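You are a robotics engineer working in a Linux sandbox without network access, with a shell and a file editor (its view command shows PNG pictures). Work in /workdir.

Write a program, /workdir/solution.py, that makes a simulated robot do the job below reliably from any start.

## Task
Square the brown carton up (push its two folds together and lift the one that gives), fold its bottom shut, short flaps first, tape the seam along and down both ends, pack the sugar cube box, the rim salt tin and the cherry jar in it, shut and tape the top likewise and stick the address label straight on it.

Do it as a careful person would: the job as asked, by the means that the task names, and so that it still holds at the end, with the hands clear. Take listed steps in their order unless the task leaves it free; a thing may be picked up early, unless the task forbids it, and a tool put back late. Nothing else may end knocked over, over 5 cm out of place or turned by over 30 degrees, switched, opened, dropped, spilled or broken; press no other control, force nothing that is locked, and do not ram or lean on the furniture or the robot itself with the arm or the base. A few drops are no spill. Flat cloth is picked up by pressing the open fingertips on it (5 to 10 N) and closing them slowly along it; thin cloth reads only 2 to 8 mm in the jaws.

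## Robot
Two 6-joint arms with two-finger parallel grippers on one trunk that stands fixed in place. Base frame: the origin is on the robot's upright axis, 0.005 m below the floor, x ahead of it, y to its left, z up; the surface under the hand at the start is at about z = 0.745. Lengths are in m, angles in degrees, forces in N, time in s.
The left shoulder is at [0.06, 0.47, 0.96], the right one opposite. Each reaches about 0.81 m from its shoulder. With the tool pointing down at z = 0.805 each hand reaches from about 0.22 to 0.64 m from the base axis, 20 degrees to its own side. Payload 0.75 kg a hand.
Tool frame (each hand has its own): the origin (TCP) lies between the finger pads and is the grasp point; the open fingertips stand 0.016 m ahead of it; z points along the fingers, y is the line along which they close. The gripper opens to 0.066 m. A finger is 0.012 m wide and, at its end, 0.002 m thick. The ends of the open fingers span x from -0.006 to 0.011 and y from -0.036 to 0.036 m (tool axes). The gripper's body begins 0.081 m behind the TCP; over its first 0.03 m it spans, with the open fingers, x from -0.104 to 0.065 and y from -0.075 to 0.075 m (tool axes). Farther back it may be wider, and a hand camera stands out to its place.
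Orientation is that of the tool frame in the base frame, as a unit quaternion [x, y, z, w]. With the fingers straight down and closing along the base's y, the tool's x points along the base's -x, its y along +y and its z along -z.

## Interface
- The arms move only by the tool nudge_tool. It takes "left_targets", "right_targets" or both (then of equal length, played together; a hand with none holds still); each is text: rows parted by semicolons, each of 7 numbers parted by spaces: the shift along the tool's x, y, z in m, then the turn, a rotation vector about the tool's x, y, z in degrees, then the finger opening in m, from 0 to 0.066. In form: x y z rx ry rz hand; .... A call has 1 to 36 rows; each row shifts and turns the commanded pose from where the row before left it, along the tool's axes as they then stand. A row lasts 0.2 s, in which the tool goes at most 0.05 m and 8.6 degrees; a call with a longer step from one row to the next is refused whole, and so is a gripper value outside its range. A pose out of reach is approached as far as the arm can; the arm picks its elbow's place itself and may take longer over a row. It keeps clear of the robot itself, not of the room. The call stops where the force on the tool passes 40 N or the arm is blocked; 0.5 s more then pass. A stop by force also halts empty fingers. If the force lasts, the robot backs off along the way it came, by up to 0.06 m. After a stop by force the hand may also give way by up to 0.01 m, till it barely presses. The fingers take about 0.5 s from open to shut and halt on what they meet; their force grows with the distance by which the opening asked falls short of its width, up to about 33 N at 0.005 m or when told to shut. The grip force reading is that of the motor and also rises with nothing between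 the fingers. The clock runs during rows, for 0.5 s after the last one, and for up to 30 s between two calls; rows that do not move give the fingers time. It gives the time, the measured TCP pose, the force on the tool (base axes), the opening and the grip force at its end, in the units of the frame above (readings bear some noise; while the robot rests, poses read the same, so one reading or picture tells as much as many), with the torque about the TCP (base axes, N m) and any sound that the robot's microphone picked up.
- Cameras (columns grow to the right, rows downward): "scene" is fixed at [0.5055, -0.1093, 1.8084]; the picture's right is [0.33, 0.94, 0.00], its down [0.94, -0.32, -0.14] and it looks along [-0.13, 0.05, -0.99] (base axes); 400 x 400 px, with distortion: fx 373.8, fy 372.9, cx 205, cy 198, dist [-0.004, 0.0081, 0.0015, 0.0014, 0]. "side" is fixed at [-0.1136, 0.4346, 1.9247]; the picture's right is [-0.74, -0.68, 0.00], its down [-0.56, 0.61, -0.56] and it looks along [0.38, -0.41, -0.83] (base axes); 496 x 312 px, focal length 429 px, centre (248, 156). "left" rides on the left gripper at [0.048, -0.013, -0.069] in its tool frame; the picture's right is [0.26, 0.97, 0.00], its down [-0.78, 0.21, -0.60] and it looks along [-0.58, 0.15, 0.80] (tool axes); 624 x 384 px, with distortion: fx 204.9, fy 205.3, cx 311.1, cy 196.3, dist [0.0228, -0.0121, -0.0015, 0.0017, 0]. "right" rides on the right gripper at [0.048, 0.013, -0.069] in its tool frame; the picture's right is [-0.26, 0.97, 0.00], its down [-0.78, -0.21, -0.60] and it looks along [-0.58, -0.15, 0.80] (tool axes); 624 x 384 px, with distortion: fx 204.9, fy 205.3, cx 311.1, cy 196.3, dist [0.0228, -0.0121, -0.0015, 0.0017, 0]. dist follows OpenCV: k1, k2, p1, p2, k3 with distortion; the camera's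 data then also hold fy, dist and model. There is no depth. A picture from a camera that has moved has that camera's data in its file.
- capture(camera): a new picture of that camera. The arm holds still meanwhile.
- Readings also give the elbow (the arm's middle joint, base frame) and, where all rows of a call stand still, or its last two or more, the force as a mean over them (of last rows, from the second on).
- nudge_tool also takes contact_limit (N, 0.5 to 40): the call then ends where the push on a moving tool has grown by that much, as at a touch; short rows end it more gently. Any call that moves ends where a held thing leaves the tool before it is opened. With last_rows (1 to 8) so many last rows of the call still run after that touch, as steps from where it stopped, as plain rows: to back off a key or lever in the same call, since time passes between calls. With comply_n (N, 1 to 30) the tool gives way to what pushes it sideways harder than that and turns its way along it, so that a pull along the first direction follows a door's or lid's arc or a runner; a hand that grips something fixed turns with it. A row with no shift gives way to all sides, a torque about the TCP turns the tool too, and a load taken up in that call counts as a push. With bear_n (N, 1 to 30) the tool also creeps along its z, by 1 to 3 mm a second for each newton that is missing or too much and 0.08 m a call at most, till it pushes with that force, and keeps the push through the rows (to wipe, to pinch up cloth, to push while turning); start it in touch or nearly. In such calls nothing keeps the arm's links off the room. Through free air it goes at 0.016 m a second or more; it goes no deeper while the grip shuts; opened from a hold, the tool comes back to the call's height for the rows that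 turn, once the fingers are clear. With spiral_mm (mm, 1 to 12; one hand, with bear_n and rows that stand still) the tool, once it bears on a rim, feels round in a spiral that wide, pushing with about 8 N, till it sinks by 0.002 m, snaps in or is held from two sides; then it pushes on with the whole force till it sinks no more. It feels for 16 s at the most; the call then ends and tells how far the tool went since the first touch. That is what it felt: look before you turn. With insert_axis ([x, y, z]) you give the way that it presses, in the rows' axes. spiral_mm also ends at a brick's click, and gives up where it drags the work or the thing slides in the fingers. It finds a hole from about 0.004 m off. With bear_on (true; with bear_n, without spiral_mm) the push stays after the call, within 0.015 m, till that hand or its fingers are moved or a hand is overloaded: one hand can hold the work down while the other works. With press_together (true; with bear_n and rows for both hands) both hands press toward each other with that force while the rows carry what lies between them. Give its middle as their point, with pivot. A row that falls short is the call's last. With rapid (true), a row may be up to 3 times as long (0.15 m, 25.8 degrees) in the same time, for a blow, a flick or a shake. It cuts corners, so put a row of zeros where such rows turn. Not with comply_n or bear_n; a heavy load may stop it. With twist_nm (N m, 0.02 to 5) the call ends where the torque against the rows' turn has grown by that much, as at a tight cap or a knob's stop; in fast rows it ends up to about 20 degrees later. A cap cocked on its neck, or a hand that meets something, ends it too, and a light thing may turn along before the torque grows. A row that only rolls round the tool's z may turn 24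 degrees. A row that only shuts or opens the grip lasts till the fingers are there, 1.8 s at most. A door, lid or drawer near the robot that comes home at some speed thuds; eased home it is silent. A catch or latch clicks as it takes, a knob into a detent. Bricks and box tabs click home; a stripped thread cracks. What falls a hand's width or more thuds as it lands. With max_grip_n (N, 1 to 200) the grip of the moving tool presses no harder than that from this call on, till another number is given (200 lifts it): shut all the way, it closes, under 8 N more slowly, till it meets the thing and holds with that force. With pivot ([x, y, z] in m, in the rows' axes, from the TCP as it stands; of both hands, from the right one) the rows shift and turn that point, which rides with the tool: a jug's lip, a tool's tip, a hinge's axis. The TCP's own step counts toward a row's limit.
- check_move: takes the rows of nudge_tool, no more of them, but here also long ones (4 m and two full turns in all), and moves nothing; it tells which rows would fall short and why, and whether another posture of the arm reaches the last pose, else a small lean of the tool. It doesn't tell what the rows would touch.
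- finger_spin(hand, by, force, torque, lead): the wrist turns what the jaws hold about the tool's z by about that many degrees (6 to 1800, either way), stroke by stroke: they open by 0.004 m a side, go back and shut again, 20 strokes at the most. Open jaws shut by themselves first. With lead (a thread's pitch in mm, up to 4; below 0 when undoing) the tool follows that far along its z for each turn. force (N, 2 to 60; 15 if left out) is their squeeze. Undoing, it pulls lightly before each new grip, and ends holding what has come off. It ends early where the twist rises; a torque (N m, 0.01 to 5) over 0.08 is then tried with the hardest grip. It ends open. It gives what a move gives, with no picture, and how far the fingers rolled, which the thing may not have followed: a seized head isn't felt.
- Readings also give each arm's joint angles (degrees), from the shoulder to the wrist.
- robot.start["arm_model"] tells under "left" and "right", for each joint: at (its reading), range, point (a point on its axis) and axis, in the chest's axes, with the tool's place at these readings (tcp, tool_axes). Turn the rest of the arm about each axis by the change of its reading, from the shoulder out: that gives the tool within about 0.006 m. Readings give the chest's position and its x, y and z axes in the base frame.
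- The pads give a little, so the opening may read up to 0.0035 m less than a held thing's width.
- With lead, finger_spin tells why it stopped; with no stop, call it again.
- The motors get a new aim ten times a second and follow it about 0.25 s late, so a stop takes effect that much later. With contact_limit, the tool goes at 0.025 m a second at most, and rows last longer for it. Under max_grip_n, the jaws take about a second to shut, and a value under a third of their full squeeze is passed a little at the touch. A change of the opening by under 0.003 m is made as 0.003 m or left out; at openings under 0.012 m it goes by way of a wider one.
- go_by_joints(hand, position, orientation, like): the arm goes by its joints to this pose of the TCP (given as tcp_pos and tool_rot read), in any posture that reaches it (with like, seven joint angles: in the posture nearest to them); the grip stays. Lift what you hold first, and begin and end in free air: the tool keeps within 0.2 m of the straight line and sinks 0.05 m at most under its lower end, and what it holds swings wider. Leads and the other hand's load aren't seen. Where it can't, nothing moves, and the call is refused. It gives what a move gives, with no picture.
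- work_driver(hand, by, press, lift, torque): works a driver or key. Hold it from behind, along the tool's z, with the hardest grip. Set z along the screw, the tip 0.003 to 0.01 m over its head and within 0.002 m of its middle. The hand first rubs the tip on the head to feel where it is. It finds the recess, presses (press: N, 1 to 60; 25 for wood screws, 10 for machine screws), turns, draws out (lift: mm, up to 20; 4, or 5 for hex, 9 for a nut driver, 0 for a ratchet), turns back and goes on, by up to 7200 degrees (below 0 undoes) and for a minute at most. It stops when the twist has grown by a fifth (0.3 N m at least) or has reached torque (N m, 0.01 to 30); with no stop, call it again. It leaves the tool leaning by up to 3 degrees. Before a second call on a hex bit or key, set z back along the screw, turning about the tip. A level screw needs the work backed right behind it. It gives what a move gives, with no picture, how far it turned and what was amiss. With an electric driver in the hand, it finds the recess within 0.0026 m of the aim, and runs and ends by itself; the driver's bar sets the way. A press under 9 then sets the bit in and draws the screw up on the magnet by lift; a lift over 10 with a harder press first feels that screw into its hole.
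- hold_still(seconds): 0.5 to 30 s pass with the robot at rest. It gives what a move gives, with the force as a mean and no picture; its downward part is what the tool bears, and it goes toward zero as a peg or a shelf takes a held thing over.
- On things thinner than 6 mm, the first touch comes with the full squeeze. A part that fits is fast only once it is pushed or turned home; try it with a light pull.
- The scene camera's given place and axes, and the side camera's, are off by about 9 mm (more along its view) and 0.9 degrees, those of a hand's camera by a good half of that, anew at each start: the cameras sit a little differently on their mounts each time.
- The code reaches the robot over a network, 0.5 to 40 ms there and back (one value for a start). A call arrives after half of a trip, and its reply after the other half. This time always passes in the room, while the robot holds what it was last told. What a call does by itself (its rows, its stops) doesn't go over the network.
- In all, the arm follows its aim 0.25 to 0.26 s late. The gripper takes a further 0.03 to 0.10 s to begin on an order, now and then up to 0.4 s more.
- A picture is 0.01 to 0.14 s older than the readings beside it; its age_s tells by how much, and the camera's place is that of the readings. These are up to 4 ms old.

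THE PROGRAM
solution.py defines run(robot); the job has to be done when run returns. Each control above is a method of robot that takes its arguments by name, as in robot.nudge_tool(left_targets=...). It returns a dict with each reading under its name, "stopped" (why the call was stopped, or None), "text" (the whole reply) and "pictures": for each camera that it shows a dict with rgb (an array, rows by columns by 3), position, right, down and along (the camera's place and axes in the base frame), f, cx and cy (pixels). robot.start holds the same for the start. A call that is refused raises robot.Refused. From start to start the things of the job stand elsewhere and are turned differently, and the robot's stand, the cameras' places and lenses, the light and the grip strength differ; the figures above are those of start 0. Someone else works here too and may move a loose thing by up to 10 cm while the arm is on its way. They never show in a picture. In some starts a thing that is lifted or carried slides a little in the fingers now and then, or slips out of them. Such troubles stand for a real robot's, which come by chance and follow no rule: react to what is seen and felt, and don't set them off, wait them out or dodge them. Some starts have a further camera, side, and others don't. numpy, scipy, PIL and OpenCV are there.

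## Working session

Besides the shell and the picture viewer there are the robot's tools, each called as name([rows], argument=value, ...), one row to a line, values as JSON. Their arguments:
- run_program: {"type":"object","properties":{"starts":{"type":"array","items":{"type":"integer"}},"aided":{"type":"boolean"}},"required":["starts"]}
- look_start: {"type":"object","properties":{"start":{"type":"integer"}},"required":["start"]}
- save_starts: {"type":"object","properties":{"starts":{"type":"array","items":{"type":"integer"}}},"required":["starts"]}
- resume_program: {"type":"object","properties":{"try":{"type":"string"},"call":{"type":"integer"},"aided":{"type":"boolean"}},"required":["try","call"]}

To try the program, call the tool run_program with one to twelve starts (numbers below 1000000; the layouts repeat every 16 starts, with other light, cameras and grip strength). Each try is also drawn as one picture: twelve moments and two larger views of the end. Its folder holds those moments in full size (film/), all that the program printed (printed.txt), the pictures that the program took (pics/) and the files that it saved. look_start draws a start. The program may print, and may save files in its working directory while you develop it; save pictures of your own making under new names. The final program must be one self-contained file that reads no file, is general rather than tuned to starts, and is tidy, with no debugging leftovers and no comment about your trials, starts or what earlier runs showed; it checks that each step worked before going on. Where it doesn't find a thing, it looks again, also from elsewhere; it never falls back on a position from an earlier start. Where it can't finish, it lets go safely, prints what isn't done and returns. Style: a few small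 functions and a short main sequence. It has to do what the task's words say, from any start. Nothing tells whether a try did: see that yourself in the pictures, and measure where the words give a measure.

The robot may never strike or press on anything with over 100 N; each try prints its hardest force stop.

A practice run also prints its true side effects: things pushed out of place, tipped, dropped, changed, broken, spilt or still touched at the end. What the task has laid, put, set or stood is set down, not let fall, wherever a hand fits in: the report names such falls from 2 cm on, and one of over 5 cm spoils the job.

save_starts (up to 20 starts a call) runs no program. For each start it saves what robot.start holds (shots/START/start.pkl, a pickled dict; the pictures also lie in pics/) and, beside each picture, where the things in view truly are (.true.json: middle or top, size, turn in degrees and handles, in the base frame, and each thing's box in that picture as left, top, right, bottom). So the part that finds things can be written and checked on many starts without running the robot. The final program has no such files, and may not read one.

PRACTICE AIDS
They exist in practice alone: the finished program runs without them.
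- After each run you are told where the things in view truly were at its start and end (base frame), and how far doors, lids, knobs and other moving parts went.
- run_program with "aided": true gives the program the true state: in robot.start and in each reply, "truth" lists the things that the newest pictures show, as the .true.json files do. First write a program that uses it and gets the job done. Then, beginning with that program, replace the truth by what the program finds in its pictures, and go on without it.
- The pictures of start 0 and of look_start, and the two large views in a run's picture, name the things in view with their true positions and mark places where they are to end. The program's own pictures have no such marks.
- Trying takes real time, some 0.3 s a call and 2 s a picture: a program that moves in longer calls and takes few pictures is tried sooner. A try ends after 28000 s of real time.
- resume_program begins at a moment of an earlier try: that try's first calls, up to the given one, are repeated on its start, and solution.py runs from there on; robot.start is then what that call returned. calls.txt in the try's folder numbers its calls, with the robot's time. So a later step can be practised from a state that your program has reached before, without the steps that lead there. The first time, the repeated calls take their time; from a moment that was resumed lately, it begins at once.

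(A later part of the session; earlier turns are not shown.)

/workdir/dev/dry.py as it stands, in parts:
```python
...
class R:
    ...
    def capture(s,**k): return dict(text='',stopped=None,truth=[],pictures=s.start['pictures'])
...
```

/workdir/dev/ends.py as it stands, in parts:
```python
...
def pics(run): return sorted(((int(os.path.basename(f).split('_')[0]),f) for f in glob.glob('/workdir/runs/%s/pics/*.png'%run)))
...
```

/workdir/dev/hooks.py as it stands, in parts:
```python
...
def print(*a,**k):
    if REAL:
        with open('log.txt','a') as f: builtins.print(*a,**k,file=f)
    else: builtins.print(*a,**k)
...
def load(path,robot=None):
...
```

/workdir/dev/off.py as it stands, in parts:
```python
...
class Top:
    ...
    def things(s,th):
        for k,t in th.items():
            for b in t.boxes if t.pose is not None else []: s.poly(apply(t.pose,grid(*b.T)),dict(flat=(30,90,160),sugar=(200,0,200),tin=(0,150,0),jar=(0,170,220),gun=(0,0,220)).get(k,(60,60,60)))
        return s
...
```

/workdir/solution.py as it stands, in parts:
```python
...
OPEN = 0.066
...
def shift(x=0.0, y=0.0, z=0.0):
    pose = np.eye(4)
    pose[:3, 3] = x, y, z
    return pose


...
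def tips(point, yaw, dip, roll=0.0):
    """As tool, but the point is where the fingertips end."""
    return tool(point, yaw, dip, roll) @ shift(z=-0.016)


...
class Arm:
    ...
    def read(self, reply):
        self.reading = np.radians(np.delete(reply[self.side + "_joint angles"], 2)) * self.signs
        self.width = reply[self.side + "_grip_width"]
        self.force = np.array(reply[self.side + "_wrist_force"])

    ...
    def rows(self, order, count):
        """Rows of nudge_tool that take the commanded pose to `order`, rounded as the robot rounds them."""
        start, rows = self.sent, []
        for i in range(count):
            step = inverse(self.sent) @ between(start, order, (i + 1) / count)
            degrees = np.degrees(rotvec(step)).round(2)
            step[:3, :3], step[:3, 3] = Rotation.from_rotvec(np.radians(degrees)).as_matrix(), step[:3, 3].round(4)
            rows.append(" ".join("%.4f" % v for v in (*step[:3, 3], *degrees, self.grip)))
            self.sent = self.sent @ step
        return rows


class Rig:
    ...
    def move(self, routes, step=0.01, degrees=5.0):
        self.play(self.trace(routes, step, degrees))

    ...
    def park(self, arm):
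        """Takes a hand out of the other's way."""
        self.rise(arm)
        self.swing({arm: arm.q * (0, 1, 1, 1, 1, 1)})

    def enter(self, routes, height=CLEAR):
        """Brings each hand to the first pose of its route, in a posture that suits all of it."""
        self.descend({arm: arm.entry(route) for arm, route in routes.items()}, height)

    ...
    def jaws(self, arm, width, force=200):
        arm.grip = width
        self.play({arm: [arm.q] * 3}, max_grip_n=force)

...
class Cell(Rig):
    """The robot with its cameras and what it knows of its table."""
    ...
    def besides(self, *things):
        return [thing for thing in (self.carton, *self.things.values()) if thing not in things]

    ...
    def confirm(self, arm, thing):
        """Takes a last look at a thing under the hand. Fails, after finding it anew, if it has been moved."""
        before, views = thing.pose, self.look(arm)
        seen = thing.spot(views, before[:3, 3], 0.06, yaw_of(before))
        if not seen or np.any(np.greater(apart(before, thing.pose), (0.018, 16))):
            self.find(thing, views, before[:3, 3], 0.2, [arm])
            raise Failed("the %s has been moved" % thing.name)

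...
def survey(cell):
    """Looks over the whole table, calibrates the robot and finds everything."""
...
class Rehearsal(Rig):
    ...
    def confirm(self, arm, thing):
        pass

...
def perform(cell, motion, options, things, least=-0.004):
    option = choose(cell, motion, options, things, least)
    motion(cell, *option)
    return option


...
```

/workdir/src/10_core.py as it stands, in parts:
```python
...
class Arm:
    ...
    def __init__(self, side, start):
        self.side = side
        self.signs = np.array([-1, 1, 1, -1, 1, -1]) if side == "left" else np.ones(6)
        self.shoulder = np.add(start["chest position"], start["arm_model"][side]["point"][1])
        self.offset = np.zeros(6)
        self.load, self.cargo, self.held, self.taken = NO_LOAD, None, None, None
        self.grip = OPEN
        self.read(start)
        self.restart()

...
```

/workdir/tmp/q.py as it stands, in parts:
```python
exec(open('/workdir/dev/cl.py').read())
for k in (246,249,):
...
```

View /workdir/tmp/v2.png

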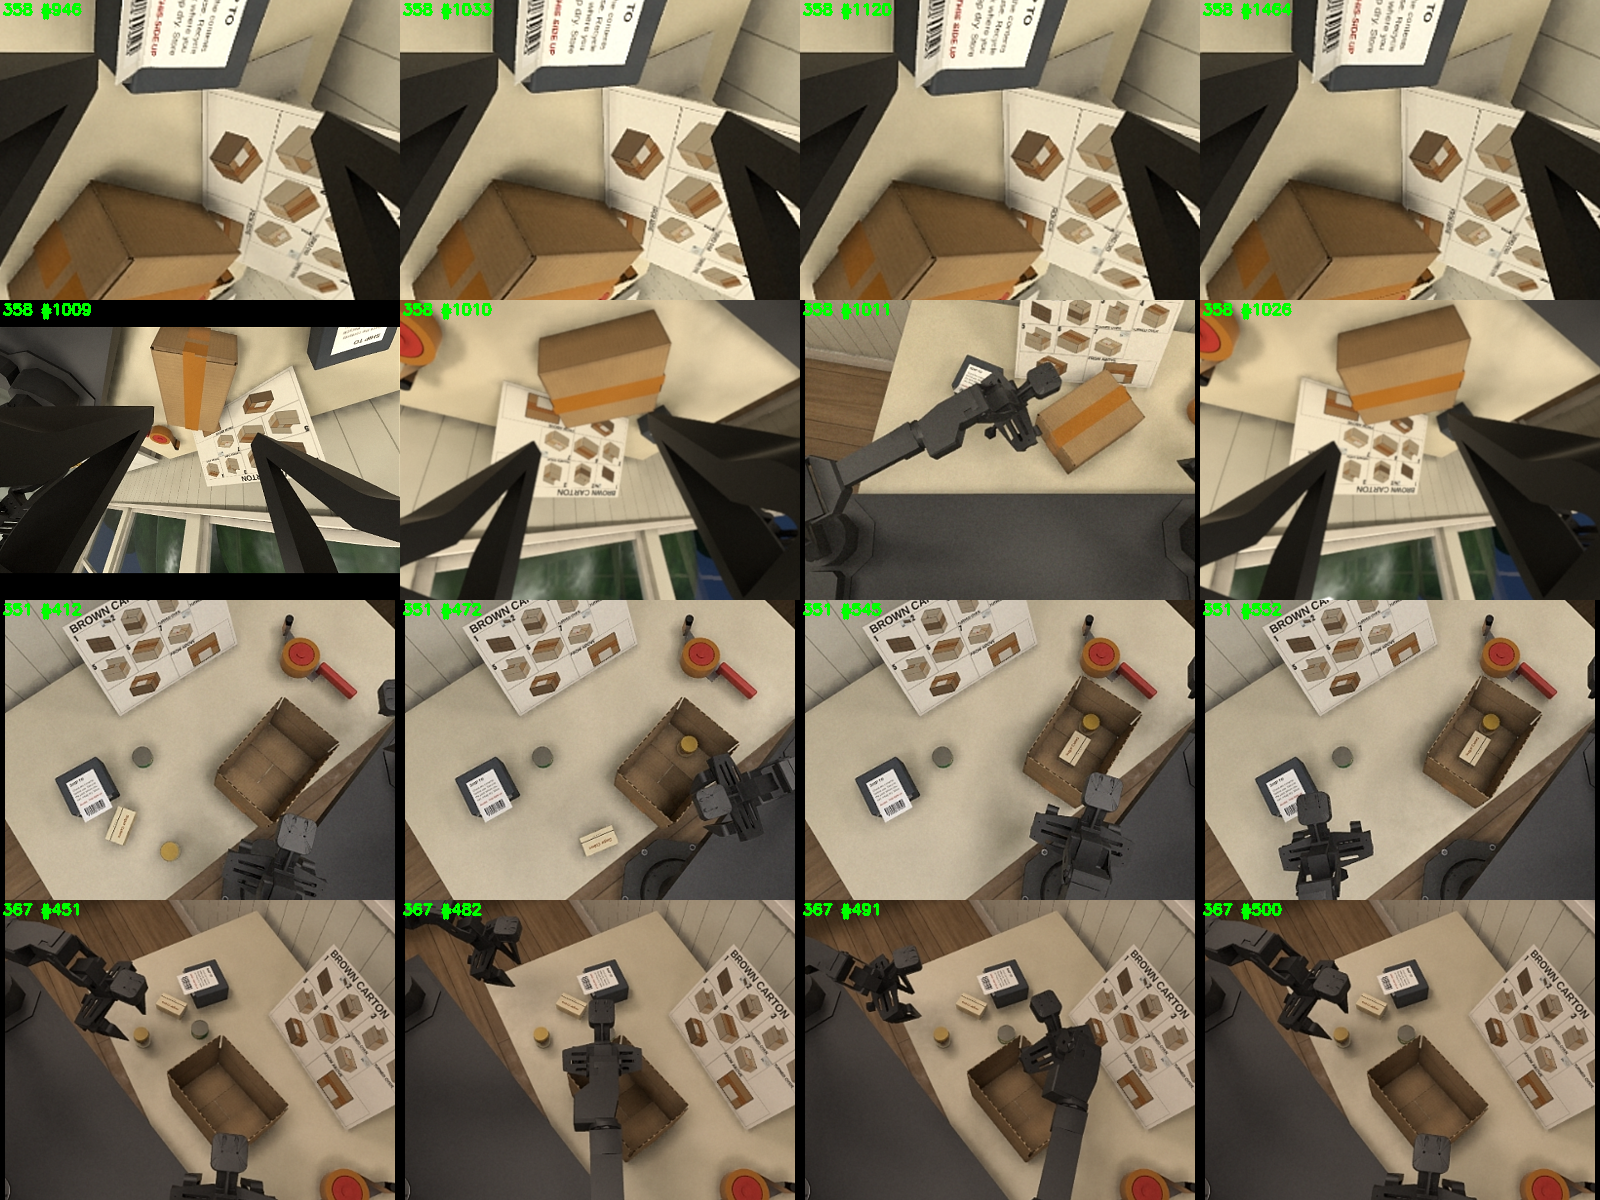

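```bash
cd /workdir && cp solution.py tmp/solution_c25.py && cat > tmp/label_test.py <<'E'
import os
def trial(robot):
    k=int(os.getcwd().split("start")[1].split("/")[0].split("_")[0])
    c=Cell(robot); survey(c); feeder=c.things['feeder']; c.park(c.right)
    def say(tag):
        for cam in ('left','scene'):
            t=[t for t in robot.capture(camera=cam).get('truth') or [] if t['name']=='address label']
            if t:
                print(tag,t[0]['centre'],t[0]['foot_top_z'],'w %.4f'%c.left.width,flush=True); return t[0]['foot_top_z'][0]-feeder.pose[2,3]
        print(tag,'unseen'); return 0
    def pinch_it(rig,roll,opening):
        left=rig.left; pinch=tips([-0.04,0,0.073],0,20,roll); left.grip=OPEN
        rig.enter({left:[feeder.pose@tips([-0.06,0,0.19],0,55,roll)]}); rig.confirm(left,feeder); left.grip=opening
        approach=[feeder.pose@shift(z=z)@pinch@shift(z=-back) for z,back in ((0.03,0.05),(0,0.04),(0,0))]
        rig.enter({left:approach},feeder.pose[2,3]+0.24)
        for pose in approach[1:]: rig.move({left:[pose]},step=0.008)
        rig.jaws(left,0)
    def peel(roll,stages): c.move({c.left:[feeder.pose@shift(x,0,z)@tips([-0.04,0,0.073],0,20,roll) for x,z in stages]},step=0.006)
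    P=(0,0.015),(-0.02,0.03),(-0.03,0.08),(-0.03,0.14)
    roll,_=perform(c,pinch_it,[(90,.024),(-90,.024)],c.besides(feeder),-0.02); say('pinched')
    if k==358: peel(roll,P)
    else: peel(roll,[(0,.017)]); c.jaws(c.left,.012); peel(roll,[(-.04,.045),P[-1]])
    if say('first')<.1:
        pinch_it(c,roll,0.06); say('pinched wide'); peel(roll,P); say('second')
E
cat src/*.py > solution.py; cat >> solution.py <<'E'

exec(open('/workdir/tmp/label_test.py').read())
def run(robot):
    trial(robot)
    raise RuntimeError("label experiment only")
E
python3 -c "import solution"
```

```text
(no output)
```

run_program(starts=[358,342], aided=true)

```text
start 358: the program crashed; ended at 94 s after 53 calls; force stops 0; side effects: gift label is still touched; picture: runs/173_start358/film.png
truly, at the start (base frame, m): brown carton middle [0.332, -0.089, 0.741], turned -99.0 degrees; sugar cube box middle [0.272, 0.153, 0.757], turned -134.0 degrees; brown carton inside top [0.283, -0.082, 0.828], turned -99.0 degrees; rim salt tin middle [0.368, 0.335, 0.757], turned 2.0 degrees; cherry jar middle [0.362, 0.087, 0.77], turned 25.0 degrees; address label middle [0.496, 0.126, 0.815], turned -114.0 degrees; brown carton left wall middle [0.338, -0.055, 0.748], turned to 2.0 degrees (shut 90.0, open 0.0); brown carton left top flap middle [0.431, -0.069, 0.748], turned to 0.0 degrees (shut 90.0, open 0.0); brown carton front top flap middle [0.43, -0.105, 0.741], turned to 0.0 degrees (shut 90.0, open 0.0); brown carton left bottom flap middle [0.244, -0.04, 0.748], turned to 0.0 degrees (shut 90.0, open 0.0); brown carton front bottom flap middle [0.235, -0.074, 0.741], turned to 0.0 degrees (shut 90.0, open 0.0); brown carton back wall middle [0.306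, -0.257, 0.751], turned to 178.0 degrees (shut 90.0, open 0.0); brown carton back top flap middle [0.404, -0.272, 0.751], turned to 0.0 degrees (shut 90.0, open 0.0); brown carton back bottom flap middle [0.208, -0.242, 0.751], turned to 0.0 degrees (shut 90.0, open 0.0); label feeder middle [0.519, 0.116, 0.777], turned -114.0 degrees; leaflet middle [0.622, -0.214, 0.872], turned -96.0 degrees
truly, at the end (base frame, m): brown carton middle [0.332, -0.089, 0.741], turned -99.0 degrees; sugar cube box middle [0.272, 0.153, 0.757], turned -134.0 degrees; brown carton inside top [0.283, -0.082, 0.828], turned -99.0 degrees; rim salt tin middle [0.368, 0.335, 0.757], turned 2.0 degrees; cherry jar middle [0.362, 0.087, 0.77], turned 25.0 degrees; address label middle [0.46, 0.141, 0.931], turned -113.0 degrees; label feeder middle [0.519, 0.116, 0.777], turned -114.0 degrees; brown carton left wall middle [0.338, -0.055, 0.748], turned to 2.0 degrees (shut 90.0, open 0.0); brown carton left top flap middle [0.431, -0.069, 0.748], turned to 0.0 degrees (shut 90.0, open 0.0); brown carton left bottom flap middle [0.244, -0.04, 0.748], turned to 0.0 degrees (shut 90.0, open 0.0); brown carton front top flap middle [0.43, -0.105, 0.741], turned to 0.0 degrees (shut 90.0, open 0.0); brown carton front bottom flap middle [0.235, -0.074, 0.741], turned to 0.0 degrees (shut 90.0, open 0.0); brown carton back bottom flap middle [0.208, -0.242, 0.751], turned to 0.0 degrees (shut 90.0, open 0.0); brown carton back wall middle [0.306, -0.257, 0.751], turned to 178.0 degrees (shut 90.0, open 0.0); leaflet middle [0.622, -0.214, 0.872], turned -96.0 degrees
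truly, parts that move: brown carton left wall turns from 90 (shut) to 0 (open) degrees: 2 at the start, 2 to 2 on the way, 2 at the end; brown carton left top flap turns from 90 (shut) to 0 (open) degrees: 0 at the start, 0 to 0 on the way, 0 at the end; brown carton front top flap turns from 90 (shut) to 0 (open) degrees: 0 at the start, 0 to 0 on the way, 0 at the end; brown carton left bottom flap turns from 90 (shut) to 0 (open) degrees: 0 at the start, 0 to 0 on the way, 0 at the end; brown carton front bottom flap turns from 90 (shut) to 0 (open) degrees: 0 at the start, 0 to 0 on the way, 0 at the end; brown carton back wall turns from 90 (shut) to 0 (open) degrees: 178 at the start, 178 to 178 on the way, 178 at the end; brown carton back top flap turns from 90 (shut) to 0 (open) degrees: 0 at the start, 0 to 0 on the way, 0 at the end; brown carton back bottom flap turns from 90 (shut) to 0 (open) degrees: 0 at the start, 0 to 0 on the way, 0 at the end
pinched [0.497, 0.126, 0.82] [0.815, 0.826] w 0.0000
first [0.46, 0.141, 0.931] [0.902, 0.96] w 0.0000
Traceback (most recent call last):
  File "solution.py", line 2011, in run
    raise RuntimeError("label experiment only")
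RuntimeError: label experiment only

start 342: the program crashed; ended at 121 s after 69 calls; force stops 0; side effects: gift label is still touched; picture: runs/173_start342/film.png
truly, at the start (base frame, m): brown carton middle [0.332, -0.089, 0.745], turned -99.0 degrees; sugar cube box middle [0.272, 0.153, 0.76], turned -134.0 degrees; brown carton inside top [0.283, -0.082, 0.832], turned -99.0 degrees; rim salt tin middle [0.368, 0.335, 0.76], turned 2.0 degrees; cherry jar middle [0.362, 0.087, 0.773], turned 25.0 degrees; address label middle [0.496, 0.126, 0.818], turned -114.0 degrees; brown carton left wall middle [0.338, -0.055, 0.752], turned to 2.0 degrees (shut 90.0, open 0.0); brown carton left top flap middle [0.431, -0.069, 0.752], turned to 0.0 degrees (shut 90.0, open 0.0); brown carton front top flap middle [0.43, -0.105, 0.745], turned to 0.0 degrees (shut 90.0, open 0.0); brown carton left bottom flap middle [0.244, -0.04, 0.752], turned to 0.0 degrees (shut 90.0, open 0.0); brown carton front bottom flap middle [0.235, -0.074, 0.745], turned to 0.0 degrees (shut 90.0, open 0.0); brown carton back wall middle [0.306, -0.257, 0.755], turned to 178.0 degrees (shut 90.0, open 0.0); brown carton back top flap middle [0.404, -0.272, 0.755], turned to 0.0 degrees (shut 90.0, open 0.0); brown carton back bottom flap middle [0.208, -0.242, 0.755], turned to 0.0 degrees (shut 90.0, open 0.0); label feeder middle [0.519, 0.116, 0.781], turned -114.0 degrees; leaflet middle [0.622, -0.214, 0.876], turned -96.0 degrees
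truly, at the end (base frame, m): brown carton middle [0.332, -0.089, 0.745], turned -99.0 degrees; sugar cube box middle [0.272, 0.153, 0.76], turned -134.0 degrees; brown carton inside top [0.283, -0.082, 0.832], turned -99.0 degrees; rim salt tin middle [0.368, 0.335, 0.76], turned 2.0 degrees; cherry jar middle [0.362, 0.087, 0.773], turned 25.0 degrees; address label middle [0.457, 0.146, 0.935], turned -112.0 degrees; label feeder middle [0.519, 0.116, 0.781], turned -114.0 degrees; brown carton left wall middle [0.338, -0.055, 0.752], turned to 2.0 degrees (shut 90.0, open 0.0); brown carton left top flap middle [0.431, -0.069, 0.752], turned to 0.0 degrees (shut 90.0, open 0.0); brown carton left bottom flap middle [0.244, -0.04, 0.752], turned to 0.0 degrees (shut 90.0, open 0.0); brown carton front top flap middle [0.43, -0.105, 0.745], turned to 0.0 degrees (shut 90.0, open 0.0); brown carton front bottom flap middle [0.235, -0.074, 0.745], turned to 0.0 degrees (shut 90.0, open 0.0); brown carton back bottom flap middle [0.208, -0.242, 0.755], turned to 0.0 degrees (shut 90.0, open 0.0); brown carton back wall middle [0.306, -0.257, 0.755], turned to 178.0 degrees (shut 90.0, open 0.0); leaflet middle [0.622, -0.214, 0.876], turned -96.0 degrees
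truly, parts that move: brown carton left wall turns from 90 (shut) to 0 (open) degrees: 2 at the start, 2 to 2 on the way, 2 at the end; brown carton left top flap turns from 90 (shut) to 0 (open) degrees: 0 at the start, 0 to 0 on the way, 0 at the end; brown carton front top flap turns from 90 (shut) to 0 (open) degrees: 0 at the start, 0 to 0 on the way, 0 at the end; brown carton left bottom flap turns from 90 (shut) to 0 (open) degrees: 0 at the start, 0 to 0 on the way, 0 at the end; brown carton front bottom flap turns from 90 (shut) to 0 (open) degrees: 0 at the start, 0 to 0 on the way, 0 at the end; brown carton back wall turns from 90 (shut) to 0 (open) degrees: 178 at the start, 178 to 178 on the way, 178 at the end; brown carton back top flap turns from 90 (shut) to 0 (open) degrees: 0 at the start, 0 to 0 on the way, 0 at the end; brown carton back bottom flap turns from 90 (shut) to 0 (open) degrees: 0 at the start, 0 to 0 on the way, 0 at the end
pinched [0.497, 0.126, 0.821] [0.818, 0.824] w 0.0020
first [0.493, 0.131, 0.818] [0.818, 0.819] w 0.0120
pinched wide [0.494, 0.131, 0.821] [0.818, 0.824] w 0.0020
second [0.457, 0.146, 0.935] [0.906, 0.964] w 0.0000
Traceback (most recent call last):
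  File "solution.py", line 2011, in run
    raise RuntimeError("label experiment only")
RuntimeError: label experiment only
```

```bash
cd /workdir && cp tmp/solution_c25.py solution.py && cmp solution.py runs/172_start367/solution.py && echo restored
```

```text
restored
```

```bash
cd /workdir && cat > tmp/v2.py <<'E'
import sys; sys.path.insert(0,'/workdir/dev')
from ends import *
def tile(f):
    d=json.load(open(f[:-3]+'json')); c=np.array([d['right'],d['down'],d['along']])@(np.array([.46,.142,.82])-d['position']); u=c[:2]/c[2]*d['f']+(d['cx'],d['cy']); s=260/(.2*d['f']/c[2])
    im=cv2.warpAffine(cv2.imread(f),np.array([[s,0,130-s*u[0]],[0,s,130-s*u[1]]]),(260,260),flags=cv2.INTER_CUBIC); cv2.putText(im,f.split('/')[-3][:3]+' '+f.split('/')[-1],(2,14),0,.5,(0,255,0),2); return im
A=dict(pics('172_start358')); B=[f for n,f in pics('173_start358') if 'left' in f and n>43]
T=[tile(B[0])]+[tile(A[n]) for n in (946,1033,1120,1206,1464,534,580,619,693,714,735,527,573,658,686,774,936)]
cv2.imwrite('/workdir/tmp/v2.png',np.vstack([np.hstack(T[i:i+6]) for i in (0,6,12)]))
E
python3 tmp/v2.py; grep -n '"feeder"' -A5 src/22_things.py
```

```text
135:        "feeder": Thing("label feeder",
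136-                        [(grid([-0.005, 0.02, 0.04], [-0.027, 0.027], [0.075]),
137-                          grid([-0.005, 0.02, 0.04], [-0.049, 0.049], [0.075]), BRIGHT, 0.8),
138-                         (grid([0.04], [-0.027, 0, 0.027], [0.075]), grid([0.071], [-0.045, 0, 0.045], [0.075]),
139-                          BRIGHT, 0.8),
140-                         (*border(-0.057, 0.057, -0.038, 0.038, 0.075, 0.003), BRIGHT, 0.7)],
```

View /workdir/tmp/v2.png

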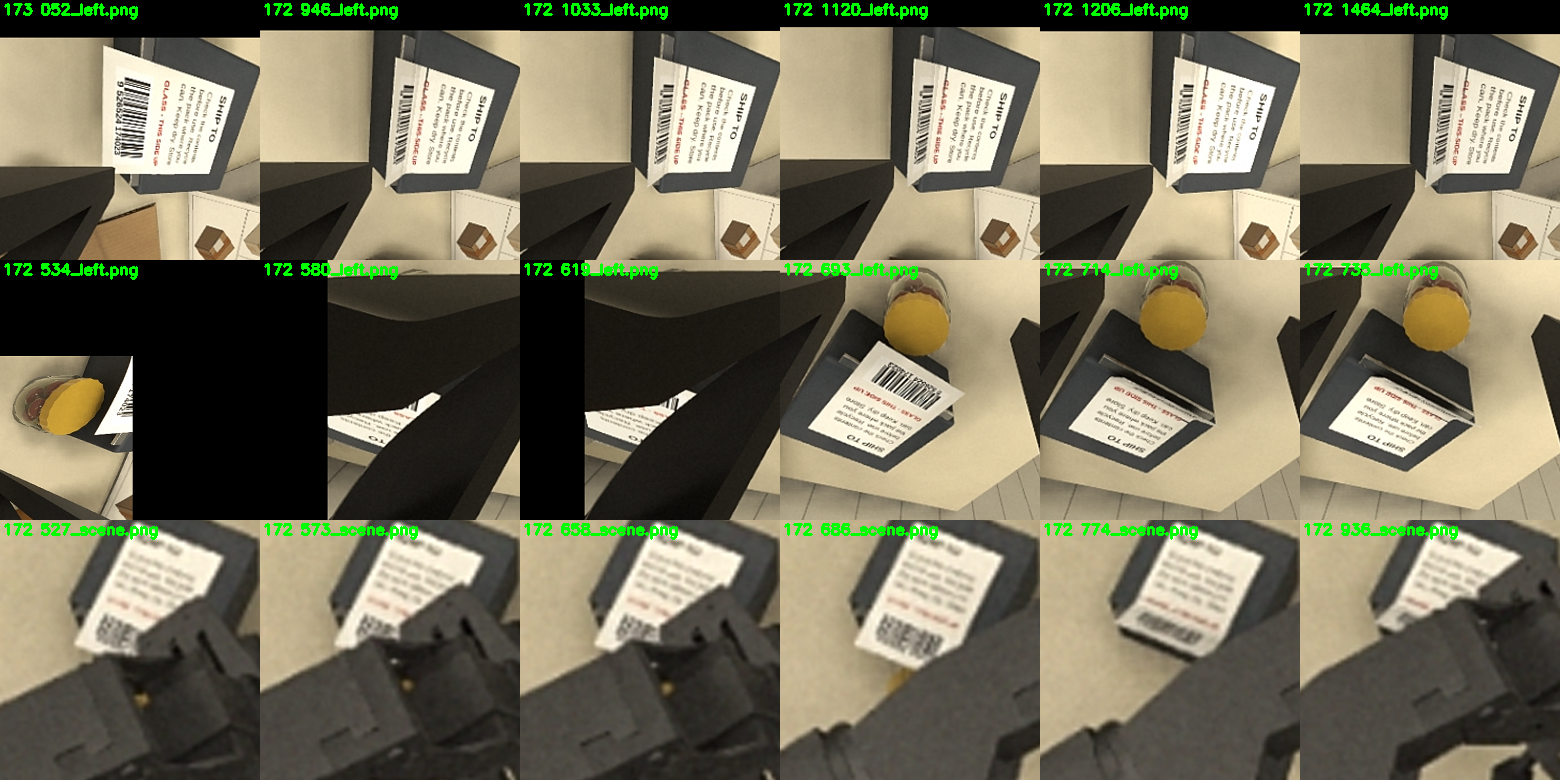

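```bash
cd /workdir && cmp solution.py runs/172_start367/solution.py && cmp solution.py <(cat src/*.py) && echo "same as tested"; wc -l solution.py; grep -n "^import\|^from\|print(\|[^_.a-z]open(\|pickle\|truth" solution.py; python3 -c "import solution"; cat > tmp/v2.py <<'E'
import sys; sys.path.insert(0,'/workdir/dev')
from ends import *
def tile(f):
    d=json.load(open(f[:-3]+'json')); c=np.array([d['right'],d['down'],d['along']])@(np.array([.38,.03,.78])-d['position']); u=c[:2]/c[2]*d['f']+(d['cx'],d['cy']); s=300/(.75*d['f']/c[2])
    im=cv2.warpAffine(cv2.imread(f),np.array([[s,0,150-s*u[0]],[0,s,150-s*u[1]]]),(300,300),flags=cv2.INTER_CUBIC); cv2.putText(im,f.split('/')[-3][-3:]+' '+f.split('/')[-1],(2,14),0,.5,(0,255,0),2); return im
A=dict(pics('172_start367')); B=dict(pics('172_start358'))
T=[tile(A[n]) for n in (451,500,547,584,661)]+[tile(B[n]) for n in (43,527,573,612,658)]
cv2.imwrite('/workdir/tmp/v2.png',np.vstack([np.hstack(T[i:i+5]) for i in (0,5)]))
E
python3 tmp/v2.py; sed -n 44,66p src/60_pack.py; sed -n '408,428p;497,516p' runs/172_start367/calls.txt | sed 's/ s / /;s/nudge_tool/n/' | tr '\n' ';'; echo; sed -n '524,548p' runs/172_start358/calls.txt | sed 's/ s / /;s/nudge_tool/n/' | tr '\n' ';'
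```

```text
same as tested
2006 solution.py
2:import contextlib
3:import copy
4:import itertools
5:from functools import cached_property
7:import cv2
8:import numpy as np
9:from numpy.lib.stride_tricks import sliding_window_view
10:from scipy.optimize import least_squares
11:from scipy.spatial.transform import Rotation
2005:        print("Stopped because %s. Not done: %s." % (trouble, ", ".join(words for words, *_ in remaining)))
def move_good(rig, good, end, side, yaw, dip, height=0.085):
    """Picks a good up, carries it at some height and sets it down."""
    arm, grasp, (length, width, _) = rig.arms[side], grasp_of(good, yaw, dip), 2 * good.boxes[0, 1]
    rig.stand([end[:3, 3]])

    def route():
        inward = 0.2 * (height - 0.085) * unit((arm.shoulder - good.pose[:3, 3]) * (1, 1, 0))
        poses = shift(z=0.085) @ good.pose, shift(*inward + height * Z) @ good.pose, shift(z=height) @ end, end
        return [pose @ grasp for pose in poses]

    reach_good(rig, arm, good, yaw, dip, grasp, route())
    rig.settle(arm)
    rig.jaws(arm, width - 0.014, 14)
    arm.cargo, arm.taken = good, arm.q
    centres = grid(np.array([0, -0.5, 0.5]) * (length - width), [0], [0.025])
    arm.load = 0.1, np.c_[apply(inverse(grasp), centres), [0.02] * 3]
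    for pose in route():
        rig.holds(arm, width - 0.008, width + 0.006, good.name)
        rig.move({arm: [pose]}, step=0.012, degrees=4)
    arm.load = NO_LOAD
    rig.jaws(arm, width + 0.01)
    rig.move({arm: [shift(z=height) @ arm.aim]}, step=0.015)

408 806.1 n;409 808.7 n;410 809.7 hold_still;411 809.7 capture;412 813.1 n;413 814.0 n;414 815.7 n;415 818.5 n;416 819.2 go_by_joints;417 819.9 go_by_joints;418 821.0 n;419 822.5 n;420 823.2 n;421 824.1 n;422 825.2 n;423 826.7 n;424 829.0 n;425 833.7 n;426 834.4 n;427 835.3 n;428 838.5 n;497 962.6 capture;498 969.3 n;499 974.4 n;500 975.7 n;501 978.6 n;502 981.1 n;503 982.1 hold_still;504 982.1 capture;505 985.2 n;506 986.1 n;507 988.5 n;508 990.2 n;509 991.8 n;510 994.5 n;511 1000.0 n;512 1001.1 n;513 1002.6 n;514 1003.3 n;515 1004.2 n;516 1004.9 n;
524 980.1 capture;525 983.4 n;526 985.7 n;527 987.0 n;528 989.6 n;529 992.1 n;530 993.1 hold_still;531 993.1 capture;532 996.5 n;533 997.4 n;534 999.1 n;535 1001.5 n;536 1002.2 go_by_joints;537 1002.9 go_by_joints;538 1004.0 n;539 1005.5 n;540 1006.3 n;541 1007.2 n;542 1008.3 n;543 1009.8 n;544 1012.4 n;545 1013.9 n;546 1014.6 n;547 1015.3 n;548 1020.0 n;
```

View /workdir/tmp/v2.png

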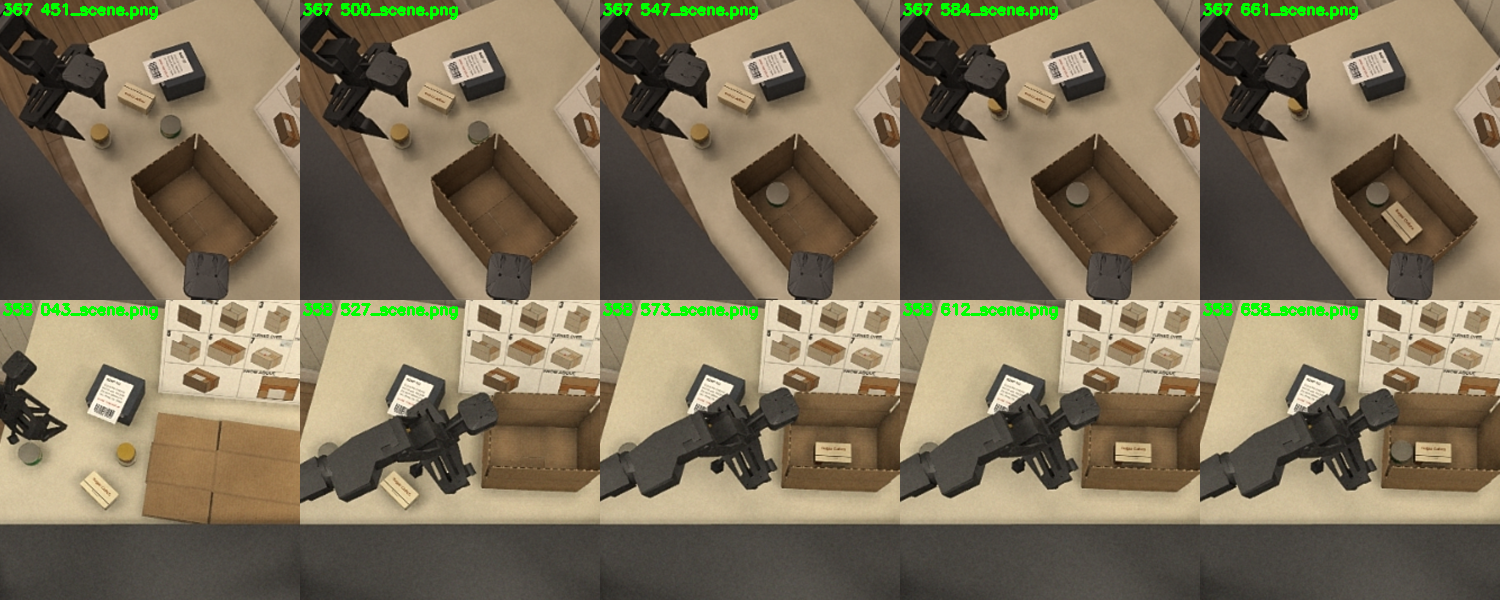

